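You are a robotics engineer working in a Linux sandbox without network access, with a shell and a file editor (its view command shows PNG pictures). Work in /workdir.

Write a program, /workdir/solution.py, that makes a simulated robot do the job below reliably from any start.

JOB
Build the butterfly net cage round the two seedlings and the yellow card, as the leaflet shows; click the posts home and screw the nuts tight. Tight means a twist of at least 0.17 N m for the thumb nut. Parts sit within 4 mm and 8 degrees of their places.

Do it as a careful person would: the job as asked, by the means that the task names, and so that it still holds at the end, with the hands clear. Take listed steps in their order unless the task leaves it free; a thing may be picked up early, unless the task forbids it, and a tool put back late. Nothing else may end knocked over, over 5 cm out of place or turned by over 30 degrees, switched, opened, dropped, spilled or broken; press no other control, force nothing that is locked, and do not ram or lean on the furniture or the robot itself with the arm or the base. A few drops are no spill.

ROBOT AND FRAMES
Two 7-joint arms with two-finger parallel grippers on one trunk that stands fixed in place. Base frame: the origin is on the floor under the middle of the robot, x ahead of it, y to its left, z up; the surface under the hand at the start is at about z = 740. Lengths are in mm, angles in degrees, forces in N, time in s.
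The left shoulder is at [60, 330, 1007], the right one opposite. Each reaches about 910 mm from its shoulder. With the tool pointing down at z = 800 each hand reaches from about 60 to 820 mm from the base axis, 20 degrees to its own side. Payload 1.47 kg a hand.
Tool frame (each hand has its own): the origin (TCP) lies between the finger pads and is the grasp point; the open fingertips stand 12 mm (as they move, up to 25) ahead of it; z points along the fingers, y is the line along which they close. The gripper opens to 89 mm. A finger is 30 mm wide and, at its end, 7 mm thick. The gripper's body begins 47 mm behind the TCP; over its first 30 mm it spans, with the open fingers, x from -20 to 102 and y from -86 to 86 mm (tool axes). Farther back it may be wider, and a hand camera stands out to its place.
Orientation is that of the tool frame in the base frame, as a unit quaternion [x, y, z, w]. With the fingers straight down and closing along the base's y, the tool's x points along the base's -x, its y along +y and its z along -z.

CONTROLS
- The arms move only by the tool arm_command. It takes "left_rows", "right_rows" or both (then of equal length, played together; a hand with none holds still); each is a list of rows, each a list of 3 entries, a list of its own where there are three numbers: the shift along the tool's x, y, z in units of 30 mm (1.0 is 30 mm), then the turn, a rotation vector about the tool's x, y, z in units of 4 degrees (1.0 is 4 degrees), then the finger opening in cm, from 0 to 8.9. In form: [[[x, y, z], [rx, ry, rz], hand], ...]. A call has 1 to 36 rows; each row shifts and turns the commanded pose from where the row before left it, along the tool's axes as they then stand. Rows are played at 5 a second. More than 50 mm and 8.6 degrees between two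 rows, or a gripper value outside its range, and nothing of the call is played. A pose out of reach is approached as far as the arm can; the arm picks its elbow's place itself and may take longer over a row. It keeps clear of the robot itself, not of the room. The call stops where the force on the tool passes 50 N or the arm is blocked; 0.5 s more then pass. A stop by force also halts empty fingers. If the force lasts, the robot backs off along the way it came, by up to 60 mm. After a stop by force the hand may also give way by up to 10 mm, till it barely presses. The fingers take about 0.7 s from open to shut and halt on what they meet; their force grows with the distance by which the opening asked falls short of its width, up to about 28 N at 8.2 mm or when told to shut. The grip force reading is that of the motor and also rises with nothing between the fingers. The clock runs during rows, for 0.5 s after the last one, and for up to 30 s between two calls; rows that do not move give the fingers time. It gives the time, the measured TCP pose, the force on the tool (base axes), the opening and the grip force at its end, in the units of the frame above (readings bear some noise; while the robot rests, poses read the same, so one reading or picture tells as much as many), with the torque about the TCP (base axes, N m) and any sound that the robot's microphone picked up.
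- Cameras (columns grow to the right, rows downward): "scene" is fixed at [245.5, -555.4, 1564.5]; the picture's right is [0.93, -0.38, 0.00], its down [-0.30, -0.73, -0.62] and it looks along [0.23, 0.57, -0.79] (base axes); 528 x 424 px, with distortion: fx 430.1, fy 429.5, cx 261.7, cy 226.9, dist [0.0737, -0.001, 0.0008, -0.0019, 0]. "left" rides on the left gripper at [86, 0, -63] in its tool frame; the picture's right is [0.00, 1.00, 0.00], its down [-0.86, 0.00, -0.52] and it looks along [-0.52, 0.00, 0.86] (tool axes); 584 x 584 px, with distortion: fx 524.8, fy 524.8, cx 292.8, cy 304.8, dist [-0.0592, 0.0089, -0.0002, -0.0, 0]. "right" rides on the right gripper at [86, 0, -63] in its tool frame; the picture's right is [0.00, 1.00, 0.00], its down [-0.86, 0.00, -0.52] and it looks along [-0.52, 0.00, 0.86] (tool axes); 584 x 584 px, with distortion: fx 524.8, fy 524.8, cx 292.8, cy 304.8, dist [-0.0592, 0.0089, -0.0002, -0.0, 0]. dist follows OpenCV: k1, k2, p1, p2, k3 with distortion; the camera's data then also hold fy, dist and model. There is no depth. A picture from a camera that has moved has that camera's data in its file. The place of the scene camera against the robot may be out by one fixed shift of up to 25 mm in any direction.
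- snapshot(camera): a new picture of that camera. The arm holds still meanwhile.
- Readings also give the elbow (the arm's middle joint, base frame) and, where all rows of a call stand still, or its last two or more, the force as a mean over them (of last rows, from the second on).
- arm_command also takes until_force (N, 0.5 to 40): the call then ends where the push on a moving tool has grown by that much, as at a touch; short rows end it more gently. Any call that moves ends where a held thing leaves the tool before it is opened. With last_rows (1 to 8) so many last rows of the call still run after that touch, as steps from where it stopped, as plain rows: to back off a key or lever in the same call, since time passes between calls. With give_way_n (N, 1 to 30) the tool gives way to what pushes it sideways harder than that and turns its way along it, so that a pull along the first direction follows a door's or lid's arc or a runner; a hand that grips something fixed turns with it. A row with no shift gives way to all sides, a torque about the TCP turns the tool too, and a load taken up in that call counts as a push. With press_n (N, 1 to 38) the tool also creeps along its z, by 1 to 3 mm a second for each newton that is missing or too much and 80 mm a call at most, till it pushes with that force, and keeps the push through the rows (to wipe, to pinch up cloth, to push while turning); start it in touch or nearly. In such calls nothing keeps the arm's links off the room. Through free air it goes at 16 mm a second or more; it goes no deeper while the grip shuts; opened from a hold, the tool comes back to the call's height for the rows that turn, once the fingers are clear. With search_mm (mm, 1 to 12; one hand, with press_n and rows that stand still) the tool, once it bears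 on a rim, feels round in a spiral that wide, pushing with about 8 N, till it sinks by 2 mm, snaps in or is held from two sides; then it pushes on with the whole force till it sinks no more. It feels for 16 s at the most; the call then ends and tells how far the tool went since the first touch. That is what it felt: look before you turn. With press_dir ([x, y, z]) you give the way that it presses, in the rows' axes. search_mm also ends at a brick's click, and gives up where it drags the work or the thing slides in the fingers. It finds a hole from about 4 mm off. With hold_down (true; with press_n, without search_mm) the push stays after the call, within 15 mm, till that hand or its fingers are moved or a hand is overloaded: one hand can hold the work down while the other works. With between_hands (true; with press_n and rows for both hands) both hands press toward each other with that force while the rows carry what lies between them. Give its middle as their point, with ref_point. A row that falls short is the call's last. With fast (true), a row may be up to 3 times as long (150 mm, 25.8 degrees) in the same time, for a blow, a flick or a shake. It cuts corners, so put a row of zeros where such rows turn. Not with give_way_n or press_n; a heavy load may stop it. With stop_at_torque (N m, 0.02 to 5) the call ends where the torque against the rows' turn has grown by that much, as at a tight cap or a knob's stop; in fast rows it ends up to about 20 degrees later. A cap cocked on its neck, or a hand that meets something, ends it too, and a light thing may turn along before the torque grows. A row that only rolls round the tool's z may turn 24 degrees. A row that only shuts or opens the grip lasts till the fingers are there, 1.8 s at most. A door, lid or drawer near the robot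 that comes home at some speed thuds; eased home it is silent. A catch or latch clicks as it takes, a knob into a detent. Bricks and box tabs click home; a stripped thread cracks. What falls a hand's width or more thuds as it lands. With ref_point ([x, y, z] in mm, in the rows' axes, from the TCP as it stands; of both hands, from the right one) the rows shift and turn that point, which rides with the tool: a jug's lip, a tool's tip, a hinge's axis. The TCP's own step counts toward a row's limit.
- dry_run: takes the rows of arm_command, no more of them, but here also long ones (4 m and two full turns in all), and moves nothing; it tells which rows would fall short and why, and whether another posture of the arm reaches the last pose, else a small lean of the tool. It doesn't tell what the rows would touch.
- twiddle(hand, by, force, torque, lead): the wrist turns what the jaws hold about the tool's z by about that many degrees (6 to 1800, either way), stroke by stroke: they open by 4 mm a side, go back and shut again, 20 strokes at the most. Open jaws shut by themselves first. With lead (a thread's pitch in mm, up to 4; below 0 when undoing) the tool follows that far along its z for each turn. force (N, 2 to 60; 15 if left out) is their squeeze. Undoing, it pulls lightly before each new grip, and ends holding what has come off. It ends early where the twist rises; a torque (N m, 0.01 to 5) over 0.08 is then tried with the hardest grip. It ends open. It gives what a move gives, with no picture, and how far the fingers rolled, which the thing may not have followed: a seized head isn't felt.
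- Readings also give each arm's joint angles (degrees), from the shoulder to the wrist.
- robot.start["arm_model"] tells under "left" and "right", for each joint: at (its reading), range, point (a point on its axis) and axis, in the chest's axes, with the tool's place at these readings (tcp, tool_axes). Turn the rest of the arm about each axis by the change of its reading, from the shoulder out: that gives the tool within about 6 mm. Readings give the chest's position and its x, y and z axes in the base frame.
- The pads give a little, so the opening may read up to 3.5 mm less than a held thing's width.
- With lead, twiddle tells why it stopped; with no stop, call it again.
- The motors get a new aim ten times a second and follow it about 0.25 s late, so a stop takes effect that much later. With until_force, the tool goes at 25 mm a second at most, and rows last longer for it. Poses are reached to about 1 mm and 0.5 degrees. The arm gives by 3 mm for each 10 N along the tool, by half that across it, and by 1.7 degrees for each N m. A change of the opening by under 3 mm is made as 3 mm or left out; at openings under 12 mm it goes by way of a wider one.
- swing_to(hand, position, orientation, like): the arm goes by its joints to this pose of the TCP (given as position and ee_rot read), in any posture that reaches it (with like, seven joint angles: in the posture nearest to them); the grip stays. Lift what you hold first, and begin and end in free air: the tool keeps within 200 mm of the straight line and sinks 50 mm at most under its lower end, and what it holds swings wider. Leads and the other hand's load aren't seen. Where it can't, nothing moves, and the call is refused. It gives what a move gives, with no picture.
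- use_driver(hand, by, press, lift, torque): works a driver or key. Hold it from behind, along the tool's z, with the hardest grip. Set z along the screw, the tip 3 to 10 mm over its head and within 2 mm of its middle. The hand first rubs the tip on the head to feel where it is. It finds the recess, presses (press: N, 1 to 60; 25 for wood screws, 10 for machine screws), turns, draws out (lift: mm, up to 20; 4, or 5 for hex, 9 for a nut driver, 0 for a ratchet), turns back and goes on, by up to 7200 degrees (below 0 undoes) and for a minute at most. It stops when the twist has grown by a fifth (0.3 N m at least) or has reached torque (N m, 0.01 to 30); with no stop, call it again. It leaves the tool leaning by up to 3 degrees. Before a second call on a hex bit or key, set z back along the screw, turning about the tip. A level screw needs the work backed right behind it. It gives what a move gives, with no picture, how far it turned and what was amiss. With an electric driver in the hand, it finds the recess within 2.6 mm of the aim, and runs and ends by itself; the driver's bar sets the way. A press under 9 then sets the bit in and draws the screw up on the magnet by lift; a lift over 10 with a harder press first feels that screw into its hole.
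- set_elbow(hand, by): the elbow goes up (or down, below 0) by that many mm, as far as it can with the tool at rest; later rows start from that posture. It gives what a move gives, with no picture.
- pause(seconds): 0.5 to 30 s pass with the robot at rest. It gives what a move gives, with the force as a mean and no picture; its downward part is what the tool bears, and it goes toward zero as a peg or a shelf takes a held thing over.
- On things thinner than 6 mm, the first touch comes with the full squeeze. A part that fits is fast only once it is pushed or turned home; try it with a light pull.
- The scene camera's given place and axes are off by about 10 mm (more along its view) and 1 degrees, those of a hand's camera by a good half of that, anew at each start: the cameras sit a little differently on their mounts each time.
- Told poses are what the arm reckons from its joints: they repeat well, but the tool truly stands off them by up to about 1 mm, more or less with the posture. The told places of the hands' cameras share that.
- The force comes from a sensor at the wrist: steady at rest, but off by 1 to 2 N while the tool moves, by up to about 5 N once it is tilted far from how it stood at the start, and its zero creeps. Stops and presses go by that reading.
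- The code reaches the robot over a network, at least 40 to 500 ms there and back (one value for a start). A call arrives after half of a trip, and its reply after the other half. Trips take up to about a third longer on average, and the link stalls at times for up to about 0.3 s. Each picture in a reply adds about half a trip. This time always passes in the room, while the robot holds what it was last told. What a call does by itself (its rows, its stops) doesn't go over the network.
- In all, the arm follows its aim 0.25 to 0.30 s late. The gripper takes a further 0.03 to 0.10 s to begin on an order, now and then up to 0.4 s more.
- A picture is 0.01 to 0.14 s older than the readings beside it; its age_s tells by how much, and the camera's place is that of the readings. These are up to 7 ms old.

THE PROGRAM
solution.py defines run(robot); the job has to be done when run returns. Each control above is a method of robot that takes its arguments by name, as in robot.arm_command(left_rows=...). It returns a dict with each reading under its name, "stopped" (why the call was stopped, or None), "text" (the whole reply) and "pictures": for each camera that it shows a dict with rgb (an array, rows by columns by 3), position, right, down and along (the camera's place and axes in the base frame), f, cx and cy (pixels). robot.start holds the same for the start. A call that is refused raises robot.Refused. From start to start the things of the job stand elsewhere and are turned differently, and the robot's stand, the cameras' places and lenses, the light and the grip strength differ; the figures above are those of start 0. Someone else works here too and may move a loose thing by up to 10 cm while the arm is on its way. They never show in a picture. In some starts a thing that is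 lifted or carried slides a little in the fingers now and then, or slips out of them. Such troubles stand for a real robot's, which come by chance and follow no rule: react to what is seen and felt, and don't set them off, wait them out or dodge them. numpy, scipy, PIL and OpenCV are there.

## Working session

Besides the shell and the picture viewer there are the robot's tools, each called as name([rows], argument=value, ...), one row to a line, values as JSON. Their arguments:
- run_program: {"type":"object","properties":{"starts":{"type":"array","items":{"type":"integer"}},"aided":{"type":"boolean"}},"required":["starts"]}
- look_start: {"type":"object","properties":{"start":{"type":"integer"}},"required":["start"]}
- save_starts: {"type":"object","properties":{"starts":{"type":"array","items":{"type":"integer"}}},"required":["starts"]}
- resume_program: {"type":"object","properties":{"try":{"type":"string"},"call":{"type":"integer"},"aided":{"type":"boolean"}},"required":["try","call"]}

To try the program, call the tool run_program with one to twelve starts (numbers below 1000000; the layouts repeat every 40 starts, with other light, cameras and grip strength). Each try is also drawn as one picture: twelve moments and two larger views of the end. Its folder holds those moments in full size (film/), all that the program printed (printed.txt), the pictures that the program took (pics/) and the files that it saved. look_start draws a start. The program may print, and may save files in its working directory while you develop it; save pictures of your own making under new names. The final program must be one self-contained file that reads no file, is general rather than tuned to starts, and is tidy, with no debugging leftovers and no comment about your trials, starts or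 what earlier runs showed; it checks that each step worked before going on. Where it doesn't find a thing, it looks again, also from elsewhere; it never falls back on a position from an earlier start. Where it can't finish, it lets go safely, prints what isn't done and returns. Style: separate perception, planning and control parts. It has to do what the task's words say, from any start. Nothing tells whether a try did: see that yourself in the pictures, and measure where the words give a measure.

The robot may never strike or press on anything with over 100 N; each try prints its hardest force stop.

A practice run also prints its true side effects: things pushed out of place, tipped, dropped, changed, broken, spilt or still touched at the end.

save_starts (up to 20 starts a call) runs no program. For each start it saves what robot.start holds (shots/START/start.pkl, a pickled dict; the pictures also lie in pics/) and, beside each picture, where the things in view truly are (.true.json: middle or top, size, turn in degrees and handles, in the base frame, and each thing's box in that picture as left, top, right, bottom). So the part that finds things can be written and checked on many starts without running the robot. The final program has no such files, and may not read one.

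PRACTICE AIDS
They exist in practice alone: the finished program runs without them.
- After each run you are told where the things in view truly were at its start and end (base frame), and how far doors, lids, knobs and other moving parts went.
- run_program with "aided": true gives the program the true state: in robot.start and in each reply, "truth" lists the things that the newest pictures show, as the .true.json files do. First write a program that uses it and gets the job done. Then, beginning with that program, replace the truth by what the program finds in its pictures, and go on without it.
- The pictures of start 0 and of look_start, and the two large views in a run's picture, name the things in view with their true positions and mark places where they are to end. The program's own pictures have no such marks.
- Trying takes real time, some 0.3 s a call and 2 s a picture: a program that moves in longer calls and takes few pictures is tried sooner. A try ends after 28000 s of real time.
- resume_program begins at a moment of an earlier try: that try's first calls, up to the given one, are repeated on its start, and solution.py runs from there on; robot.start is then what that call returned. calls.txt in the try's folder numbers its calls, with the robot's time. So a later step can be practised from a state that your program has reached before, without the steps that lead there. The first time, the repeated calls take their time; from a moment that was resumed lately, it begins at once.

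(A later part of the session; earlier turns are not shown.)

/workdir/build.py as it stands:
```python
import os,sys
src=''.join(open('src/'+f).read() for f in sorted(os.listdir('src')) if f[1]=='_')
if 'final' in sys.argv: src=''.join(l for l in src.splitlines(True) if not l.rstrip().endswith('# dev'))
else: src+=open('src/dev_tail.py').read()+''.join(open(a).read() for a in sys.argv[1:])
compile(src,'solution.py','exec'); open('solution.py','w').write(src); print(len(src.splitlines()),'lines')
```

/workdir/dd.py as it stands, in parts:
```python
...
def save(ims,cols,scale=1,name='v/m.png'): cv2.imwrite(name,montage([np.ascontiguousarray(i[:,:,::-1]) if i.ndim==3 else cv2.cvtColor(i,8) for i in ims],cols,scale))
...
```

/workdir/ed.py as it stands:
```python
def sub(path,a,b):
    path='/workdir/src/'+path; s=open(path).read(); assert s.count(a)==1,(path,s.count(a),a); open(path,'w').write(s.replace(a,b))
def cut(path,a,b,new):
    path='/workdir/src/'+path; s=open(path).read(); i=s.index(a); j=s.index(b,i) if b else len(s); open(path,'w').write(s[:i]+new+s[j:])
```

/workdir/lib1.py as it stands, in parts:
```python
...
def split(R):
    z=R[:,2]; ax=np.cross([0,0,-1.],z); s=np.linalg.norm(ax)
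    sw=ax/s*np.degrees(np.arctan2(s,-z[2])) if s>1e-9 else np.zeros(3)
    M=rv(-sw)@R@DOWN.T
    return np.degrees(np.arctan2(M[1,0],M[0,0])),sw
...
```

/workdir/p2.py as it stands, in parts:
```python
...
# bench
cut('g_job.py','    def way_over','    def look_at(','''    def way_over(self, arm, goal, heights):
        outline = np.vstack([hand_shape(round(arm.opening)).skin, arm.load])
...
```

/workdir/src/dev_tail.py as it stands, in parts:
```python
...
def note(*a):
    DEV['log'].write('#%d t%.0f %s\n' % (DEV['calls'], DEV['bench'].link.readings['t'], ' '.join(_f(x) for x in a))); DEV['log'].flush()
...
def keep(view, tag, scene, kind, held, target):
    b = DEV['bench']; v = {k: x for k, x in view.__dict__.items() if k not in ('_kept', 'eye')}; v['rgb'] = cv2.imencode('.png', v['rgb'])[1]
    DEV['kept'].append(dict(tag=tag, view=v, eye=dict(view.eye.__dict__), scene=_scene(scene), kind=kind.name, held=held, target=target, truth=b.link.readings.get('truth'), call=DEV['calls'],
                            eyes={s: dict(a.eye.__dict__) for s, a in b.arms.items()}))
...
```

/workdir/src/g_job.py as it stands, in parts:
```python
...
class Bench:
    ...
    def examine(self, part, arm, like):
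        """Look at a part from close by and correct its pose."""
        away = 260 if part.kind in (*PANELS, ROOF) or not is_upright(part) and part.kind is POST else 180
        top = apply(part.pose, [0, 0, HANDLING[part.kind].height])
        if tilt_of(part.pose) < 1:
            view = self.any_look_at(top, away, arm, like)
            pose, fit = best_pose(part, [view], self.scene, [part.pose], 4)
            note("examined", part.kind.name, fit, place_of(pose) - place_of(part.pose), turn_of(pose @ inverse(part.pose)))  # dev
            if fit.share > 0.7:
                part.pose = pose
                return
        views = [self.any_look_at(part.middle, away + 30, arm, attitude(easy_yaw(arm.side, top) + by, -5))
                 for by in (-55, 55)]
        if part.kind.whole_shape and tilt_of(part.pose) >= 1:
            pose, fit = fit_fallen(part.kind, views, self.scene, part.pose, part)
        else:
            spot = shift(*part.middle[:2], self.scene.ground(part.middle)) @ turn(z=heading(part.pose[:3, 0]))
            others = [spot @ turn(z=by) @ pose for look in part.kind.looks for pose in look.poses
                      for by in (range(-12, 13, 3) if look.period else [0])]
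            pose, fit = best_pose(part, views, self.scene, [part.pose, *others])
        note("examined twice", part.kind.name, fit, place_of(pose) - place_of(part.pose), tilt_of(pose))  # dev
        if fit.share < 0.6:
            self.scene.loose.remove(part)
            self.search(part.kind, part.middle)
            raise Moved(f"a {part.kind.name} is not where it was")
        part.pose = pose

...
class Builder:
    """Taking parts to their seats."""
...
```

View /workdir/runs/062_start357/film.png

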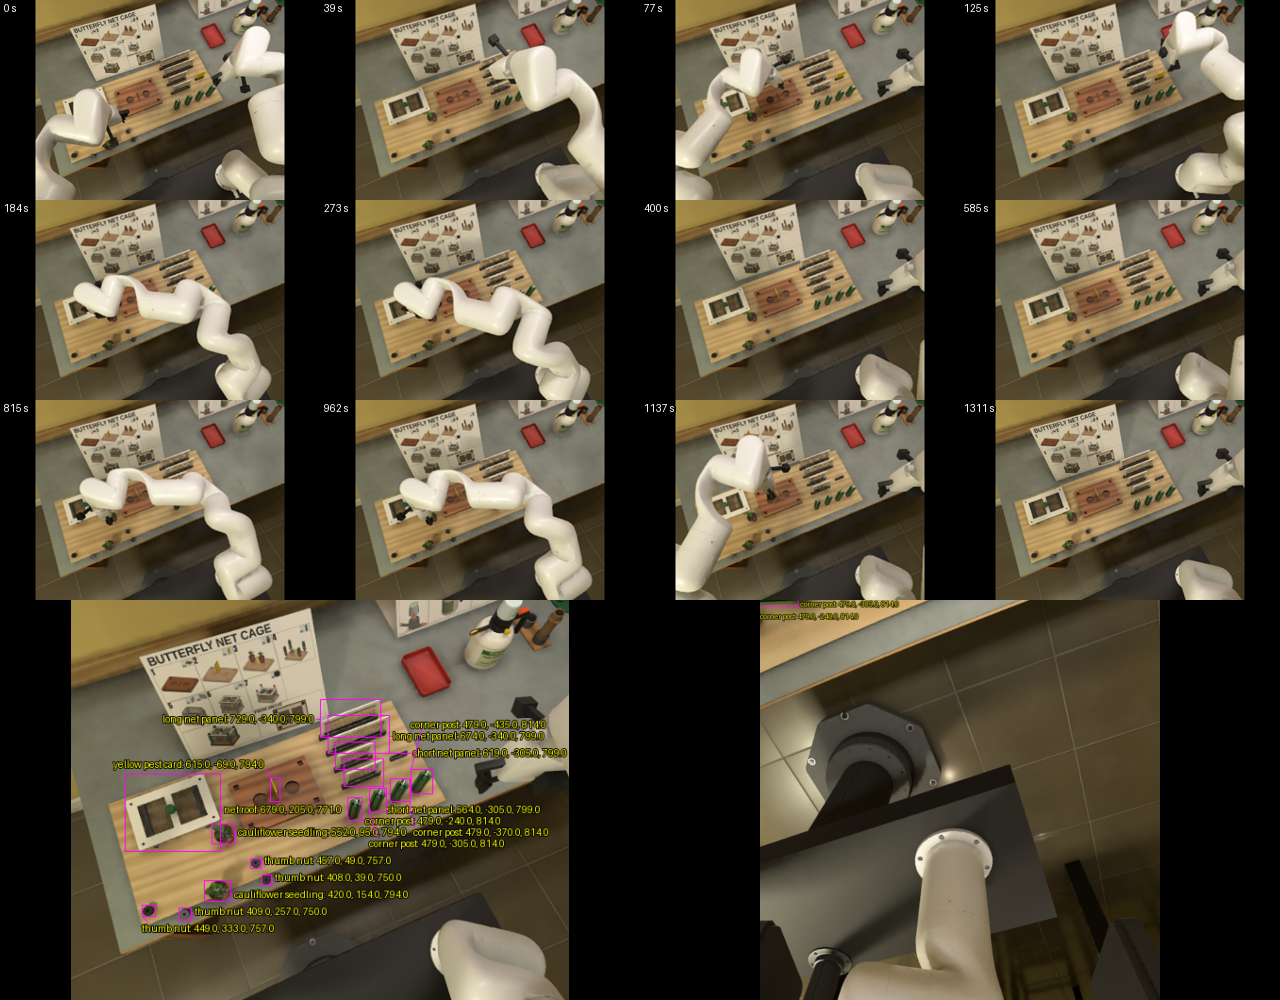

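```bash
cd /workdir; python3 - <<'E'
from PIL import Image, ImageDraw
L=[('357',n) for n in '148_right 154_right 160_right 167_left 172_left 195_right 201_right 206_right'.split()]
W=Image.new('RGB',(4*480,2*480))
for i,(s,n) in enumerate(L):
    im=Image.open(f'runs/062_start{s}/pics/{n}.png').convert('RGB').resize((480,480))
    ImageDraw.Draw(im).text((5,5),s+' '+n,fill=(255,0,0))
    W.paste(im,((i%4)*480,(i//4)*480))
W.save('v/m.png')
E
grep -n "def seedling_shape" -A22 src/b_kit.py; grep -n "^SEEDLING" -A5 src/b_kit.py; grep -n "^def best_pose" -A30 src/d_*.py | cut -d- -f3- ; cat kv.py
```

```text
155:def seedling_shape():
156-    shape = Shape(3.0)
157-    shape.add_solid(circle(34, sides=36), 0, POT_HEIGHT - 4, "clay", circle(48, sides=36), "sides bottom")
158-    shape.add_solid(circle(51, sides=36), POT_HEIGHT - 4, POT_HEIGHT, "clay", outline="top bottom")
159-    return shape.add_solid(circle(30, sides=12), 60, 88, None, circle(58, sides=12))
160-
161-
162-def post_shape():
163-    shape = Shape(3.0).add_solid(oblong(13.6, 13.6), 0, PEG, "green", outline="sides bottom")
164-    shape.add_solid(oblong(11, 11), PEG, PEG + POST_BODY, "green")
165-    for x, y in oblong(13.8, 13.8):
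166-        shape.add_solid(oblong(8.2, 8.2, x, y), PEG, PEG + POST_BODY, "green", outline=ALL_EDGES)
167-    return shape.add_solid(circle(6, sides=12), PEG + POST_BODY, PEG + POST_BODY + STUD, "dark")
168-
169-
170-def panel_shape(length):
171-    shape = Shape(4.0).add_solid(oblong(length, 4), 0, PANEL_HEIGHT - 8, "white")
172-    shape.add_solid(oblong(length, 4), PANEL_HEIGHT - 8, PANEL_HEIGHT, "white", oblong(length - 5, 4))
173-    return shape.add_strip(length - 5, 4, PANEL_HEIGHT, "white")
174-
175-
176-def held_panel_shape(length):
177-    """A panel as the hand that holds it sees it: edge on, with the seams of its frame."""
257:SEEDLING = Kind("seedling", seedling_shape(), 0, 26, (
258-    Look("clay", circle(52), POT_HEIGHT, 0, (shift(),), circle(44)),
259-    Look("clay", np.array([[23, 25], [-23, 17], [-23, -17], [23, -25]]), 22, 360,
260-         (shift(2, 0, 21) @ turn(y=80) @ shift(z=-26),))))
261-POST = Kind("corner post", post_shape(), 90, 62, (Look("green", oblong(22, 22), PEG + POST_BODY, 90, (shift(z=1),)),),
262-            block(oblong(25, 25), -1, 15), whole_shape=post_shape())
src/d_mfind.py:65:def best_pose(part, views, scene, guesses, within=10):
    """The best fit of a part near any of some poses. An upright one wins where they are close."""
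    results = []
    for upright in (True, False):
        poses = [pose for pose in guesses if (tilt_of(pose) < 1) == upright]
        offsets = grid(within, within, 0 if upright or len(views) < 2 else 4)
        for guess in likeliest(part.kind.shape, views, poses, offsets, 2 if upright else 5):
            pose, fit = fit_part(part, views, scene, guess)
            if part.kind in PANELS:         # the seams of its frame are easily taken for its ends
                lengthwise = grid(14, 0, 0, 0.5) @ pose[:3, :3].T
                pose, fit = fit_part(part, views, scene, *likeliest(part.kind.shape, views, [pose], lengthwise, 1))
            results.append((fit.share + 0.04 * upright, settled(part.kind, pose, scene), fit))
        if results and max(result[0] for result in results) > 0.95:
            break
    return max(results, key=lambda result: result[0])[1:]


def find_parts(kind, views, scene, count, strayed=False):
    """Up to so many parts of a kind that are not in the scene yet. A strayed one may be anywhere."""
    around, on_cage = scene.free_levels(220 if strayed else 75)
    levels = [around, on_cage] if strayed and kind not in (*PANELS, ROOF) else [around]
    found = []
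    for (height, free), look in itertools.product(levels, kind.looks):
        chart = top_view(views, look.mark, height + look.height) * free
        for spot, score in spots(chart, look, 2 * count + 3, 0.2):
            spot[2, 3] = scene.ground(place_of(spot))
            part = Part(kind, spot @ look.poses[0])
            near = views_of(part.middle, views)
            if near:
                part.pose, fit = best_pose(part, near, scene, [spot @ pose for pose in look.poses])
                if DEBUG: print("   ", kind.name, part.middle, round(tilt_of(part.pose)), len(near), round(fit.matched), round(fit.share, 2), round(score,2))  # dev
from pl import *
import pl
KINDS={k.name:k for k in NEEDED}
def scene_of(s):
    return Scene(rigid(s['base']),s['board'],[(KINDS[n].holder,p) for n,p in s['holders']],[Part(KINDS[n],p) for n,p in s['loose']],[(KINDS[n],p) for n,p in s['built']])
def load(run):
    K=pickle.load(open(sorted(glob.glob('runs/'+run+'/kept.pkl') or glob.glob('runs/'+run+'*/kept.pkl'))[0],'rb'))
    for k in K:
        v=View.__new__(View); v.__dict__.update(k['view']); v.rgb=cv2.imdecode(v.rgb,1); v._kept={}; v.eye=Eye.__new__(Eye); v.eye.__dict__.update(k['eye'])
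        k['view']=v; k['scene']=scene_of(k['scene']); k['kind']=KINDS[k['kind']]
    return K
def shown(view,g=1.3,scale=1):
    im=cv2.resize(gam(view.rgb,g),None,fx=scale,fy=scale,interpolation=cv2.INTER_CUBIC); return mark(im,view,scale)
def mark(im,view,scale=1,good=(0,0,255)):
    k=0
    for T,seen in zip(LAST['traces'],LAST['seen']):
        m=LAST['misses'][k:k+len(T.points)]; k+=len(m)
        if T.view is view:
            for p,e in zip(T.project(seen),m): cv2.circle(im,tuple(np.int32(((p+.5)*scale-.5)*16)),24,good if abs(e)<1.2 else (255,0,255) if e<90 else (255,0,0),-1,cv2.LINE_AA,4)
    return im
```

View /workdir/v/m.png

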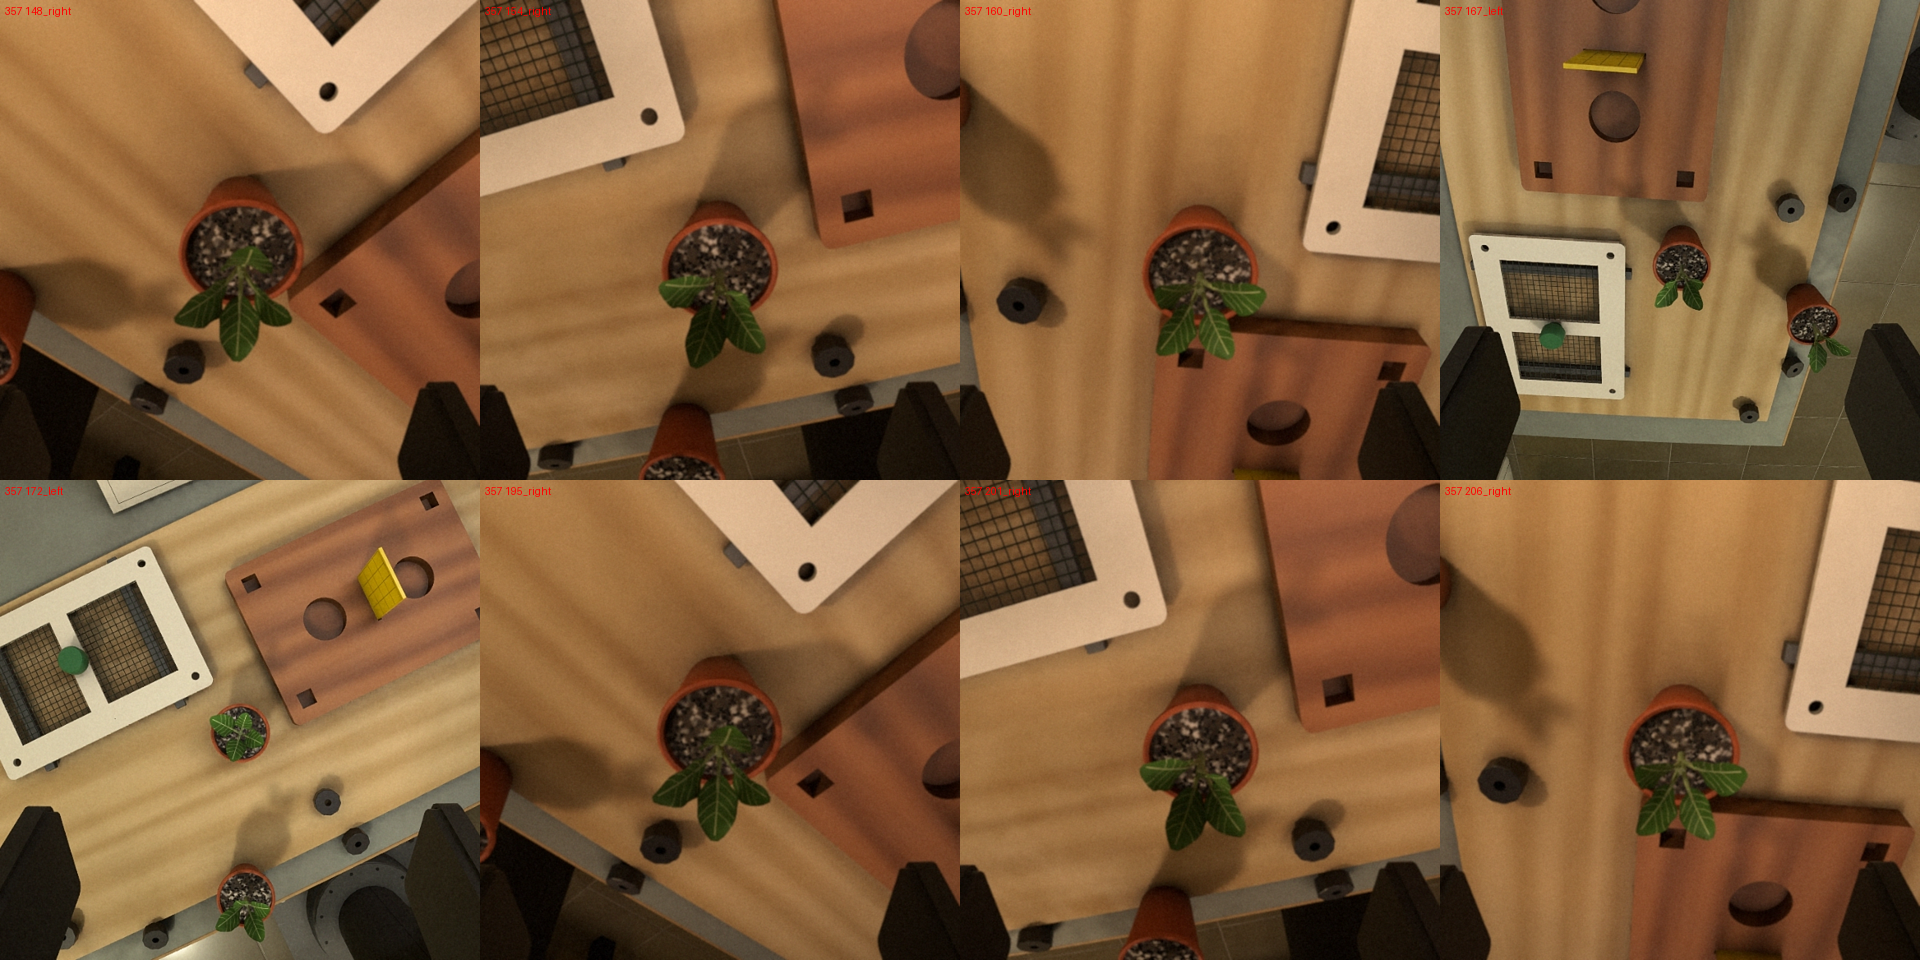

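```bash
cd /workdir; cat src/c_edges.py
```

```text
# ======================================================================================
# Perception
# ======================================================================================

BASE_COLOUR = np.array([0.80, 0.66, 0.68])      # colours are scaled so that bare board is white
TINTS = {                                       # mixes of red, green and blue that bring out edges
    "dark": lambda r, g, b: -0.33 * r - 0.55 * g - 0.12 * b,
    "light": lambda r, g, b: 0.33 * r + 0.55 * g + 0.12 * b,
    "wood": lambda r, g, b: 2.5 * (r - g) / (r + g + 0.1),
    "bright": lambda r, g, b: np.maximum(g, b),
    "green": lambda r, g, b: -0.9 * r + 0.15 * g,
    "clay": lambda r, g, b: r - 1.2 * g,
    "white": lambda r, g, b: -0.45 * r + 0.2 * g + 0.7 * b,
    "pale": lambda r, g, b: b - 0.93 * r,
    "yellow": lambda r, g, b: -0.45 * r + 1.2 * g - 0.55 * b,
}
MARKS = {                                       # how far a colour is that of a kind of thing, 0 to 1
    "wood": lambda r, g, b: ramp(g / r, 1.15, 0.65),
    "board": lambda r, g, b: ramp(abs(g / r - 1.02), 0.13, 0.08) * ramp(b / g, 1.27, 1.17) * ramp(g, 0.45, 0.6),
    "yellow": lambda r, g, b: ramp(b / g, 0.92, 0.7) * ramp(g / r, 0.85, 0.95) * ramp(g, 0.5, 0.7),
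    "clay": lambda r, g, b: ramp(g / r, 0.82, 0.68),
    "green": lambda r, g, b: ramp(g / r, 1.3, 1.65),
    "white": lambda r, g, b: ramp(b, 1.2, 1.55),
    "pale": lambda r, g, b: ramp(b - r, 0.0, 0.3),
    "grey": lambda r, g, b: ramp(g, 0.6, 0.4) * ramp(b / g, 0.95, 1.1),
}
EDGE_SLOPE = 0.012                              # the weakest change of tint per pixel at an edge
AIM_ERROR = 0.06                                # how far views from different postures disagree


def ramp(values, nought, one):
    return np.clip((values - nought) / (one - nought), 0, 1)


class Eye:
    """What is known of one hand's camera: its true place on the hand and its colour cast."""

    def __init__(self, picture, tool):
        self.told_mount = inverse(tool) @ told_camera(picture)
        self.mount = self.told_mount
        self.white = np.array([190.0, 150.0, 96.0])


def told_camera(picture):
    pose = shift(*picture["position"])
    axes = np.column_stack([picture["right"], picture["down"], picture["along"]])
    pose[:3, :3] = Rotation.from_matrix(axes).as_matrix()
    return pose


class View:
    """One picture of a hand's camera."""

    def __init__(self, picture, eye, position, opening):
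        self.eye, self.opening = eye, opening
        self.rgb = np.asarray(picture["rgb"], np.uint8)
        self.tool = told_camera(picture) @ inverse(eye.told_mount)
        self.tool[:3, 3] = position
        self.focal = np.array([picture["f"], picture.get("fy", picture["f"])])
        self.centre = np.array([picture["cx"], picture["cy"]])
        self.lens = np.array(picture.get("dist", np.zeros(5)), float)
        self.size = np.array(self.rgb.shape[1::-1])
        self._kept = {}

    @property
    def camera(self):
        return self.tool @ self.eye.mount

    def pixels(self, points):
        """Where points in the camera's frame lie in the picture (far off, if out of sight)."""
        depth = np.maximum(points[..., 2], 1e-3)
        x, y = np.clip(points[..., 0] / depth, -1.2, 1.2), np.clip(points[..., 1] / depth, -1.2, 1.2)
        k1, k2, p1, p2, k3 = self.lens
        square = x * x + y * y
        scale = 1 + square * (k1 + square * (k2 + square * k3))
        bent = np.stack([x * scale + 2 * p1 * x * y + p2 * (square + 2 * x * x),
                         y * scale + 2 * p2 * x * y + p1 * (square + 2 * y * y)], -1)
        return bent * self.focal + self.centre

    def project(self, points):
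        return self.pixels(apply(inverse(self.camera), points))

    def shows(self, pixels, border=4):
        return np.all((pixels >= border) & (pixels <= self.size - 1 - border), -1)

    def _keep(self, key, make):
        key = (key, *self.eye.white)
        if key not in self._kept:
            self._kept[key] = make()
        return self._kept[key]

    def colours(self):
        return self.rgb.astype(np.float32) / self.eye.white.astype(np.float32)

    def tinted(self, tint):
        return self._keep(TINTS[tint], lambda: TINTS[tint](*cv2.split(self.colours())))

    def marked(self, mark):
        return self._keep(MARKS[mark],
                          lambda: MARKS[mark](*cv2.split(cv2.GaussianBlur(self.colours(), (3, 3), 0.6) + 0.01)))

    def unhidden(self):
        """1 where the picture shows the room, 0 where it shows the fingers."""
        mask = np.ones(self.rgb.shape[:2], np.float32)
        for solid in hand_shape(round(self.opening)).solids:
            if solid.tint:
                hull = cv2.convexHull(np.int32(self.pixels(apply(inverse(self.eye.mount), solid.corners))))
                cv2.fillConvexPoly(mask, hull, 0)
        return cv2.erode(mask, np.ones((9, 9)))


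def sample(image, pixels, outside=0.0):
    """The image's values at an array of pixel positions."""
    flat = np.asarray(pixels, np.float32).reshape(-1, 2)
    padded = np.zeros((-(-len(flat) // 1024) * 1024 or 1024, 2), np.float32)
    padded[:len(flat)] = flat
    values = cv2.remap(image, padded.reshape(-1, 1024, 2), None, cv2.INTER_LINEAR, borderValue=outside)
    return values.reshape(-1, *image.shape[2:])[:len(flat)].reshape(pixels.shape[:-1] + image.shape[2:])


def crosses(solid, points, eye, grow, behind):
    """Which sight lines from the eye to the points (or on behind them) meet a solid."""
    planes = solid.planes
    at_point = points @ planes[:, :3].T + planes[:, 3] - grow
    change = planes[:, :3] @ eye + planes[:, 3] - grow - at_point
    meet = -at_point / np.where(np.abs(change) < 1e-9, 1e-9, change)
    enter = np.where(change <= -1e-9, meet, -np.inf).max(1)
    leave = np.where(change > -1e-9, meet, np.inf).min(1)
    return np.maximum(enter, -2.0 if behind else 0.0) < np.minimum(leave, 1.0)


def showing_edges(view, shape, seen_at, others):
    """Indices of a shape's edge points that a view shows; poses are in the camera's frame."""
    eye = place_of(inverse(seen_at))
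    points = shape.edges[:, 0]
    facing = np.einsum("nkj,nj->nk", shape.edges[:, 3:], eye - points) > 0
    index = np.flatnonzero((facing[:, 0] != facing[:, 1]) & view.shows(view.pixels(apply(seen_at, points))))
    for number, solid in enumerate(shape.solids):
        if solid.tint:
            owners = shape.owners[index]
            hidden = crosses(solid, points[index], eye, -0.2, False)
            blends = crosses(solid, points[index], eye, 0.5, True) & (shape.tints[index] == solid.tint)
            index = index[~((hidden | blends) & (owners != number) & (owners >= 0) | hidden & (owners < 0))]
    for other, other_at in others:
        other_eye = place_of(inverse(other_at))
        local = apply(inverse(other_at) @ seen_at, points)
        local += 3 * unit(other_eye - local)
        if crosses(other.box, local[index], other_eye, 1.0, False).any():
            for solid in other.solids:
                if solid.tint:
                    index = index[~crosses(solid, local[index], other_eye, 1.0, False)]
    return index


class Trace:
    """The edge points of one shape in one view, and the edges found near them."""

    def __init__(self, view, shape, seen_at, others=()):
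        index = showing_edges(view, shape, seen_at, others)
        self.view, self.points, self.tints = view, shape.edges[index, 0], shape.tints[index]
        self.pixels = self.project(seen_at)
        along, outward = (view.pixels(apply(seen_at, self.points + 0.1 * shape.edges[index, k])) - self.pixels
                          for k in (1, 2))
        self.along = unit(along)
        self.weight = np.linalg.norm(along, axis=1) * apply(seen_at, self.points)[:, 2] / (0.1 * view.focal[0])
        across = self.along[:, ::-1] * [1, -1]
        self.across = across * np.sign(np.sum(across * outward, 1))[:, None]
        self.found = self.strength = None

    def project(self, seen_at):
        return self.view.pixels(apply(seen_at, self.points))

    def tint_at(self, pixels):
        """Each edge point's own tint at pixel positions that are listed point by point."""
        values = np.zeros(pixels.shape[:-1], np.float32)
        for tint in set(self.tints):
            values[self.tints == tint] = sample(self.view.tinted(tint), pixels[self.tints == tint])
        return values

    def contrast(self, pixels, gap):
        """How much contrast the edges meet in all, for each of several sets of pixel positions."""
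        gap = gap * self.across[:, None, :]
        return self.weight @ np.tanh((self.tint_at(pixels - gap) - self.tint_at(pixels + gap)) / 0.25)

    def search(self, reach):
        """Find the edge across each point, within so many pixels."""
        steps = np.arange(-reach - 3, reach + 3.1, 0.5)
        line = self.pixels[:, None, :] + steps[:, None] * self.across[:, None, :]
        profile = np.mean([self.tint_at(line + k * self.along[:, None, :]) for k in (-1, 0, 1)], 0)
        fall = -2 * ndimage.gaussian_filter1d(profile, 1.5, axis=1, order=1, mode="nearest")
        middle, before, after = fall[:, 1:-1], fall[:, :-2], fall[:, 2:]
        peaks = (middle >= before) & (middle > after) & (np.abs(steps[1:-1]) <= reach)
        best = np.argmax(np.where(peaks, middle, 0) * np.exp(-(steps[1:-1] / reach) ** 2), 1)
        peaks, middle, before, after = (v[np.arange(len(best)), best] for v in (peaks, middle, before, after))
        offset = steps[best + 1] + 0.25 * (after - before) / np.maximum(2 * middle - before - after, 1e-9)
        self.found = self.pixels + np.where(peaks, offset, 0)[:, None] * self.across
        self.strength = np.where(peaks, middle, 0)
        return self

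    def misses(self, seen_at):
        return np.sum((self.found - self.project(seen_at)) * self.across, 1)


def nudge(values):
    """A small pose from three shifts and three turns."""
    return shift(*values[:3]) @ turn(*values[3:])


def adjust(pairs, seen_at, spread, start=None, reaches=(4, 3, 2, 2)):
    """Fit unknowns so that shapes lie on the edges in their views.

    pairs lists (view, shape, other shapes); seen_at gives the shapes' poses in their cameras for
    values of the unknowns, which are expected within spread of 0. Returns the values, the traces
    and each edge point's remaining miss in pixels (large where no edge was found).
    """
    spread = np.asarray(spread, float)
    free = np.flatnonzero(spread)
    values = np.zeros(len(spread)) if start is None else np.array(start, float)

    def misses(at):
        return np.concatenate([trace.misses(pose) for trace, pose in zip(traces, seen_at(at))])

    for reach in reaches:
        traces = [Trace(view, shape, pose, others).search(reach)
                  for (view, shape, others), pose in zip(pairs, seen_at(values))]
        trust = np.clip(np.concatenate([trace.strength for trace in traces]) / EDGE_SLOPE - 1, 0, 2) / 2
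        trust *= np.concatenate([trace.weight for trace in traces])
        miss = misses(values)
        slopes = np.column_stack([(miss - misses(values + 0.02 * np.eye(len(spread))[k])) / 0.02 for k in free])
        step = np.zeros(len(free))
        for width in (reach, reach / 2, reach / 4, reach / 4):
            weight = trust / (1 + ((miss - slopes @ step) / width) ** 2) ** 2
            step = np.linalg.solve(slopes.T @ (slopes * weight[:, None]) + np.diag(spread[free] ** -2),
                                   slopes.T @ (weight * miss) - values[free] * spread[free] ** -2)
        values[free] += step
    return values, traces, np.where(trust > 0, misses(values), 99.0)
```

```bash
cd /workdir; python3 - <<'E'
from ed import sub
sub('g_job.py','''            note("examined", part.kind.name,''','''            keep(view, "examine", self.scene, part.kind, part.pose, None)  # dev
            note("examined", part.kind.name,''')
sub('g_job.py','''        note("examined twice",''','''        for view in views: keep(view, "examine2", self.scene, part.kind, part.pose, None)  # dev
        note("examined twice",''')
E
cat > x_short.py <<'E'

LEAFLET = LEAFLET[:2]
ATTEMPTS = 1
Builder.retighten = lambda self: None
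E
python3 build.py x_short.py; sed -n 1,64p src/d_mfind.py; grep -n "class Fit" -A40 src/d_locate.py | cut -d- -f2-; sed -n 108,141p src/g_job.py
```

```text
2593 lines


def top_view(views, mark, z):
    """A colour mark on the level z, seen from above: its mean over the views that show a place."""
    columns, rows = np.meshgrid(*map(np.arange, MAP_SIZE))
    points = level(np.column_stack([columns.ravel(), rows.ravel()]) * CELL + MAP_CORNER, z)
    total, count = blank_map(), blank_map()
    for view in views:
        pixels, unhidden = view.project(points).reshape(*total.shape, 2), view.unhidden()
        total += sample(view.marked(mark) * unhidden, pixels)
        count += sample(unhidden, pixels)
    return total / np.maximum(count, 0.5)


def spots(chart, look, count, least):
    """Level poses at which a look's outline fits the marks on a map best."""
    reach = int(np.linalg.norm(look.outline, axis=1).max() / CELL) + 6
    best, yaws = blank_map(-1), blank_map()
    for yaw in np.arange(0, max(look.period, 1), np.clip(150 / reach, 3, 12)):
        def filled(ring):
            points = apply(turn(z=yaw), level(ring, 0))[:, :2] / CELL + reach
            return cv2.fillConvexPoly(np.zeros((2 * reach + 1,) * 2, np.float32), np.int32(points * 16), 1, shift=4)

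        inside = filled(look.outline) - (0 if look.hole is None else filled(look.hole))
        around = cv2.dilate(inside, disc(8)) - cv2.dilate(inside, disc(2))
        score = cv2.filter2D(chart, -1, inside / inside.sum() - around / around.sum())
        yaws[score > best] = yaw
        best = np.maximum(best, score)
    for _ in range(count):
        _, score, _, (column, row) = cv2.minMaxLoc(best)
        if score < least:
            return
        spot = shift(*(MAP_CORNER + CELL * np.array([column, row]))) @ turn(z=yaws[row, column])
        paint(best, apply(spot, level(look.outline * 1.6 + 5 * np.sign(look.outline), 0)), -1)
        yield spot, score


def views_of(point, views, count=3):
    """The nearest views that show a point."""
    def shows(view):
        pixel = view.project(point)
        return view.shows(pixel, 15) and sample(view.unhidden(), pixel) > 0.5

    return sorted(filter(shows, views), key=lambda view: np.linalg.norm(place_of(view.camera) - point))[:count]


def fit_part(part, views, scene, guess, reaches=(5, 3, 2)):
    """Fit a loose part near a guess. An upright one keeps its height and stays upright."""
    free = tilt_of(guess) > 1 and len(views) > 1
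    spread = [4, 4, 4 * free, 10 * free, 10 * free, 6 * bool(part.kind.period or free)]
    middle = apply(guess, [0, 0, part.kind.middle])
    fit = fit_shapes([(part.kind.shape, guess)], views, shift(*middle), spread, scene.things(part), reaches)
    return fit.move @ guess, fit


def settled(kind, pose, scene):
    """A tilted part, raised out of the ground and, if round, turned about its axis so that its y axis is level."""
    if tilt_of(pose) < 1:
        return pose
    ground = min(map(scene.ground, apply(pose, kind.shape.box.corners)))
    raised = shift(z=max(0, ground - apply(pose, kind.shape.skin)[:, 2].min())) @ pose
    return raised if kind.period else raised @ turn(z=heading(-pose[2, :2]))


4:class Fit:
    """How well shapes lie on the edges in some views after they were moved."""
    move: np.ndarray
    matched: float
    looked_for: float
    weakest: float              # the share that is matched of the edges that run in the worst direction

    @property
    def share(self):
        return self.matched / max(self.looked_for, 1)

    @property
    def score(self):
        return (self.share + self.weakest) / 2


def fit_shapes(members, views, frame, spread, others=(), reaches=(6, 4, 3, 2)):
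    """Move (shape, pose) members as one onto their edges; spread is given in a frame's axes."""
    cameras, frame = [inverse(view.camera) for view in views], rigid(frame)
    pairs = []
    for view, camera in zip(views, cameras):
        around = [*members, *others, (hand_shape(round(view.opening)), view.tool)]
        around = [(shape, camera @ pose) for shape, pose in around]
        pairs += [(view, shape, around[:i] + around[i + 1:]) for i, (shape, _) in enumerate(members)]

    def move(values):
        return frame @ nudge(values[:6]) @ inverse(frame)

    def seen_at(values):
        moved = move(values)
        return [turn(*aim, 0) @ camera @ moved @ pose
                for camera, aim in zip(cameras, values[6:].reshape(-1, 2)) for _, pose in members]

    aims = [AIM_ERROR if len(views) > 1 else 0] * 2 * len(views)
    values, traces, misses = adjust(pairs, seen_at, [*spread, *aims], reaches=reaches)
    weights = np.concatenate([trace.weight for trace in traces])
    LAST.update(traces=traces, misses=misses, seen=seen_at(values), values=values)  # dev
    matched = weights * (np.abs(misses) < 1.2)
    facing = (np.vstack([trace.across for trace in traces]) @ circle(2, sides=24).T) ** 4
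    return Fit(move(values), matched.sum(), weights.sum(), np.min((matched @ facing + 1) / (weights @ facing + 2)))


    def learn_eye(self, arm):
        """Find the base with a hand's camera, and by it the camera's true place; returns the views."""
        inward = 1 if arm.side == "right" else -1
        targets = [np.array([x, y - 100 * inward, TABLE_HEIGHT]) for x, y in SWEEP]
        for number, target in enumerate(([place_of(self.scene.base)] if self.scene else []) + targets):
            overview = self.look_at(arm, target, 540)
            base = overview and find_base(overview, TABLE_HEIGHT)
            if base is None:
                continue
            middle, views = place_of(base), []
            for away, by, lean, opening in ((430, 0, -31, OPEN), (280, 0, -31, 45), (280, 35, -15, 0)):
                yaw = easy_yaw(arm.side, middle) + inward * (by + wrapped(20 * number, 100))
                views.append(self.look_at(arm, middle, away, attitude(yaw, lean), opening))
            base = calibrate([views[1], views[0], views[2]], TABLE_HEIGHT) if all(views) else None
            note("calibrated", arm.side, LAST.get("shares"), base is not None and place_of(base), place_of(inverse(arm.eye.told_mount) @ arm.eye.mount))  # dev
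            if base is not None:
                self.scene = Scene(base)
                return [overview, *views]
        raise Mishap(f"the {arm.side} camera does not find the base")

    def survey(self):
        """Find the base, the board and the parts."""
        for arm in self.arms.values():
            arm.swing_to(RESTS[arm.side])
            note("swung", arm.reading("joint angles"))  # dev
        views = []
        for arm in self.arms.values():
            views += self.learn_eye(arm)
            for x, y in SURVEY[arm.side]:
                views.append(self.look_at(arm, place_of(self.scene.base) + [x, y, -BASE_HEIGHT], 480))
        views = [view for view in views if view]
        self.scene.board = find_board(views, self.scene.base)
        self.add_parts(views)
```

run_program(starts=[357,375,351], aided=true)

```text
start 357: the program ran to its end; ended at 390 s after 239 calls; force stops 0; side effects: none; picture: runs/063_start357/film.png
truly, at the start (base frame, mm): yellow pest card middle [589.0, -435.0, 789.0], turned -90.0 degrees; cauliflower seedling middle [552.0, 95.0, 794.0], turned 18.0 degrees; cauliflower seedling middle [420.0, 154.0, 794.0], turned 66.0 degrees; long net panel middle [729.0, -340.0, 799.0], turned -90.0 degrees; long net panel middle [674.0, -340.0, 799.0], turned -90.0 degrees; short net panel middle [619.0, -305.0, 799.0], turned -90.0 degrees; short net panel middle [564.0, -305.0, 799.0], turned -90.0 degrees; net roof middle [679.0, 205.0, 771.0], turned -90.0 degrees; corner post middle [479.0, -240.0, 814.0], turned -90.0 degrees; corner post middle [479.0, -305.0, 814.0], turned -90.0 degrees; corner post middle [479.0, -370.0, 814.0], turned -90.0 degrees; corner post middle [479.0,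 -435.0, 814.0], turned -90.0 degrees; thumb nut middle [408.0, 39.0, 750.0], turned 29.0 degrees; thumb nut middle [449.0, 333.0, 757.0], turned -79.0 degrees; thumb nut middle [457.0, 49.0, 757.0], turned 20.0 degrees; thumb nut middle [409.0, 257.0, 750.0], turned -89.0 degrees
truly, at the end (base frame, mm): yellow pest card middle [615.0, -72.0, 794.0], turned 0.0 degrees; cauliflower seedling middle [568.0, 159.0, 794.0], turned 19.0 degrees; cauliflower seedling middle [420.0, 154.0, 794.0], turned 66.0 degrees; long net panel middle [729.0, -340.0, 799.0], turned -90.0 degrees; long net panel middle [674.0, -340.0, 799.0], turned -90.0 degrees; short net panel middle [619.0, -305.0, 799.0], turned -90.0 degrees; short net panel middle [564.0, -305.0, 799.0], turned -90.0 degrees; net roof middle [679.0, 205.0, 771.0], turned -90.0 degrees; corner post middle [479.0, -240.0, 814.0], turned -90.0 degrees; corner post middle [479.0, -305.0, 814.0], turned -90.0 degrees; corner post middle [479.0, -370.0, 814.0], turned -90.0 degrees; corner post middle [479.0, -435.0, 814.0], turned -90.0 degrees; thumb nut middle [408.0, 39.0, 750.0], turned 29.0 degrees; thumb nut middle [449.0, 333.0, 757.0], turned -79.0 degrees; thumb nut middle [457.0, 49.0, 757.0], turned 20.0 degrees; thumb nut middle [409.0, 257.0, 750.0], turned -89.0 degrees
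Planning again: a seedling is not where it was.
Planning again: a seedling is not where it was.
Planning again: a seedling is not where it was.
Giving up: a step does not succeed.
Not done: 2 x seedling, 4 x corner post, 2 x short panel, 2 x long panel, 1 x roof, 4 x thumb nut, the last tightening of the nuts.

start 375: the program ran to its end; ended at 301 s after 214 calls; force stops 0; side effects: none; picture: runs/063_start375/film.png
truly, at the start (base frame, mm): yellow pest card middle [439.0, -285.0, 789.0], turned -90.0 degrees; cauliflower seedling middle [389.0, 270.0, 794.0], turned -90.0 degrees; cauliflower seedling middle [332.0, 107.0, 794.0], turned -141.0 degrees; long net panel middle [579.0, -190.0, 799.0], turned -90.0 degrees; long net panel middle [524.0, -190.0, 799.0], turned -90.0 degrees; short net panel middle [469.0, -155.0, 799.0], turned -90.0 degrees; short net panel middle [414.0, -155.0, 799.0], turned -90.0 degrees; net roof middle [529.0, 355.0, 771.0], turned -90.0 degrees; corner post middle [329.0, -90.0, 814.0], turned -90.0 degrees; corner post middle [329.0, -155.0, 814.0], turned -90.0 degrees; corner post middle [329.0, -220.0, 814.0], turned -90.0 degrees; corner post middle [329.0, -285.0, 814.0], turned -90.0 degrees; thumb nut middle [293.0, -4.0, 757.0], turned 145.0 degrees; thumb nut middle [258.0, 216.0, 750.0], turned 106.0 degrees; thumb nut middle [283.0, 390.0, 757.0], turned -14.0 degrees; thumb nut middle [316.0, 476.0, 757.0], turned 40.0 degrees
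truly, at the end (base frame, mm): yellow pest card middle [463.0, 78.0, 794.0], turned -180.0 degrees; cauliflower seedling middle [464.0, 30.0, 799.0], turned -134.0 degrees; cauliflower seedling middle [463.0, 126.0, 799.0], turned -126.0 degrees; long net panel middle [579.0, -190.0, 799.0], turned -90.0 degrees; long net panel middle [524.0, -190.0, 799.0], turned -90.0 degrees; short net panel middle [469.0, -155.0, 799.0], turned -90.0 degrees; short net panel middle [414.0, -155.0, 799.0], turned -90.0 degrees; net roof middle [529.0, 355.0, 771.0], turned -90.0 degrees; corner post middle [329.0, -90.0, 814.0], turned -90.0 degrees; corner post middle [329.0, -155.0, 814.0], turned -90.0 degrees; corner post middle [329.0, -220.0, 814.0], turned -90.0 degrees; corner post middle [329.0, -285.0, 814.0], turned -90.0 degrees; thumb nut middle [293.0, -4.0, 757.0], turned 146.0 degrees; thumb nut middle [258.0, 216.0, 750.0], turned 106.0 degrees; thumb nut middle [283.0, 390.0, 757.0], turned -13.0 degrees; thumb nut middle [316.0, 476.0, 757.0], turned 40.0 degrees
Not done: 4 x corner post, 2 x short panel, 2 x long panel, 1 x roof, 4 x thumb nut.

start 351: the program ran to its end; ended at 331 s after 198 calls; force stops 0; side effects: none; picture: runs/063_start351/film.png
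truly, at the start (base frame, mm): yellow pest card middle [639.0, -335.0, 789.0], turned -90.0 degrees; cauliflower seedling middle [608.0, 217.0, 794.0], turned -26.0 degrees; cauliflower seedling middle [519.0, 360.0, 794.0], turned 176.0 degrees; long net panel middle [779.0, -240.0, 799.0], turned -90.0 degrees; long net panel middle [724.0, -240.0, 799.0], turned -90.0 degrees; short net panel middle [669.0, -205.0, 799.0], turned -90.0 degrees; short net panel middle [614.0, -205.0, 799.0], turned -90.0 degrees; net roof middle [729.0, 305.0, 771.0], turned -90.0 degrees; corner post middle [529.0, -140.0, 814.0], turned -90.0 degrees; corner post middle [529.0, -205.0, 814.0], turned -90.0 degrees; corner post middle [529.0, -270.0, 814.0], turned -90.0 degrees; corner post middle [529.0, -335.0, 814.0], turned -90.0 degrees; thumb nut middle [519.0, 98.0, 757.0], turned -4.0 degrees; thumb nut middle [577.0, 419.0, 757.0], turned 80.0 degrees; thumb nut middle [473.0, 224.0, 757.0], turned 102.0 degrees; thumb nut middle [532.0, 468.0, 752.0], turned 12.0 degrees
truly, at the end (base frame, mm): yellow pest card middle [663.0, 30.0, 794.0], turned 0.0 degrees; cauliflower seedling middle [665.0, -18.0, 799.0], turned -85.0 degrees; cauliflower seedling middle [665.0, 77.0, 799.0], turned -124.0 degrees; long net panel middle [779.0, -240.0, 799.0], turned -90.0 degrees; long net panel middle [724.0, -240.0, 799.0], turned -90.0 degrees; short net panel middle [669.0, -205.0, 799.0], turned -90.0 degrees; short net panel middle [614.0, -205.0, 799.0], turned -90.0 degrees; net roof middle [729.0, 305.0, 771.0], turned -90.0 degrees; corner post middle [529.0, -140.0, 814.0], turned -90.0 degrees; corner post middle [529.0, -205.0, 814.0], turned -90.0 degrees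; corner post middle [529.0, -270.0, 814.0], turned -90.0 degrees; corner post middle [529.0, -335.0, 814.0], turned -90.0 degrees; thumb nut middle [519.0, 98.0, 757.0], turned -4.0 degrees; thumb nut middle [577.0, 419.0, 757.0], turned 80.0 degrees; thumb nut middle [473.0, 224.0, 757.0], turned 102.0 degrees; thumb nut middle [532.0, 468.0, 752.0], turned 12.0 degrees
Not done: 4 x corner post, 2 x short panel, 2 x long panel, 1 x roof, 4 x thumb nut.
```

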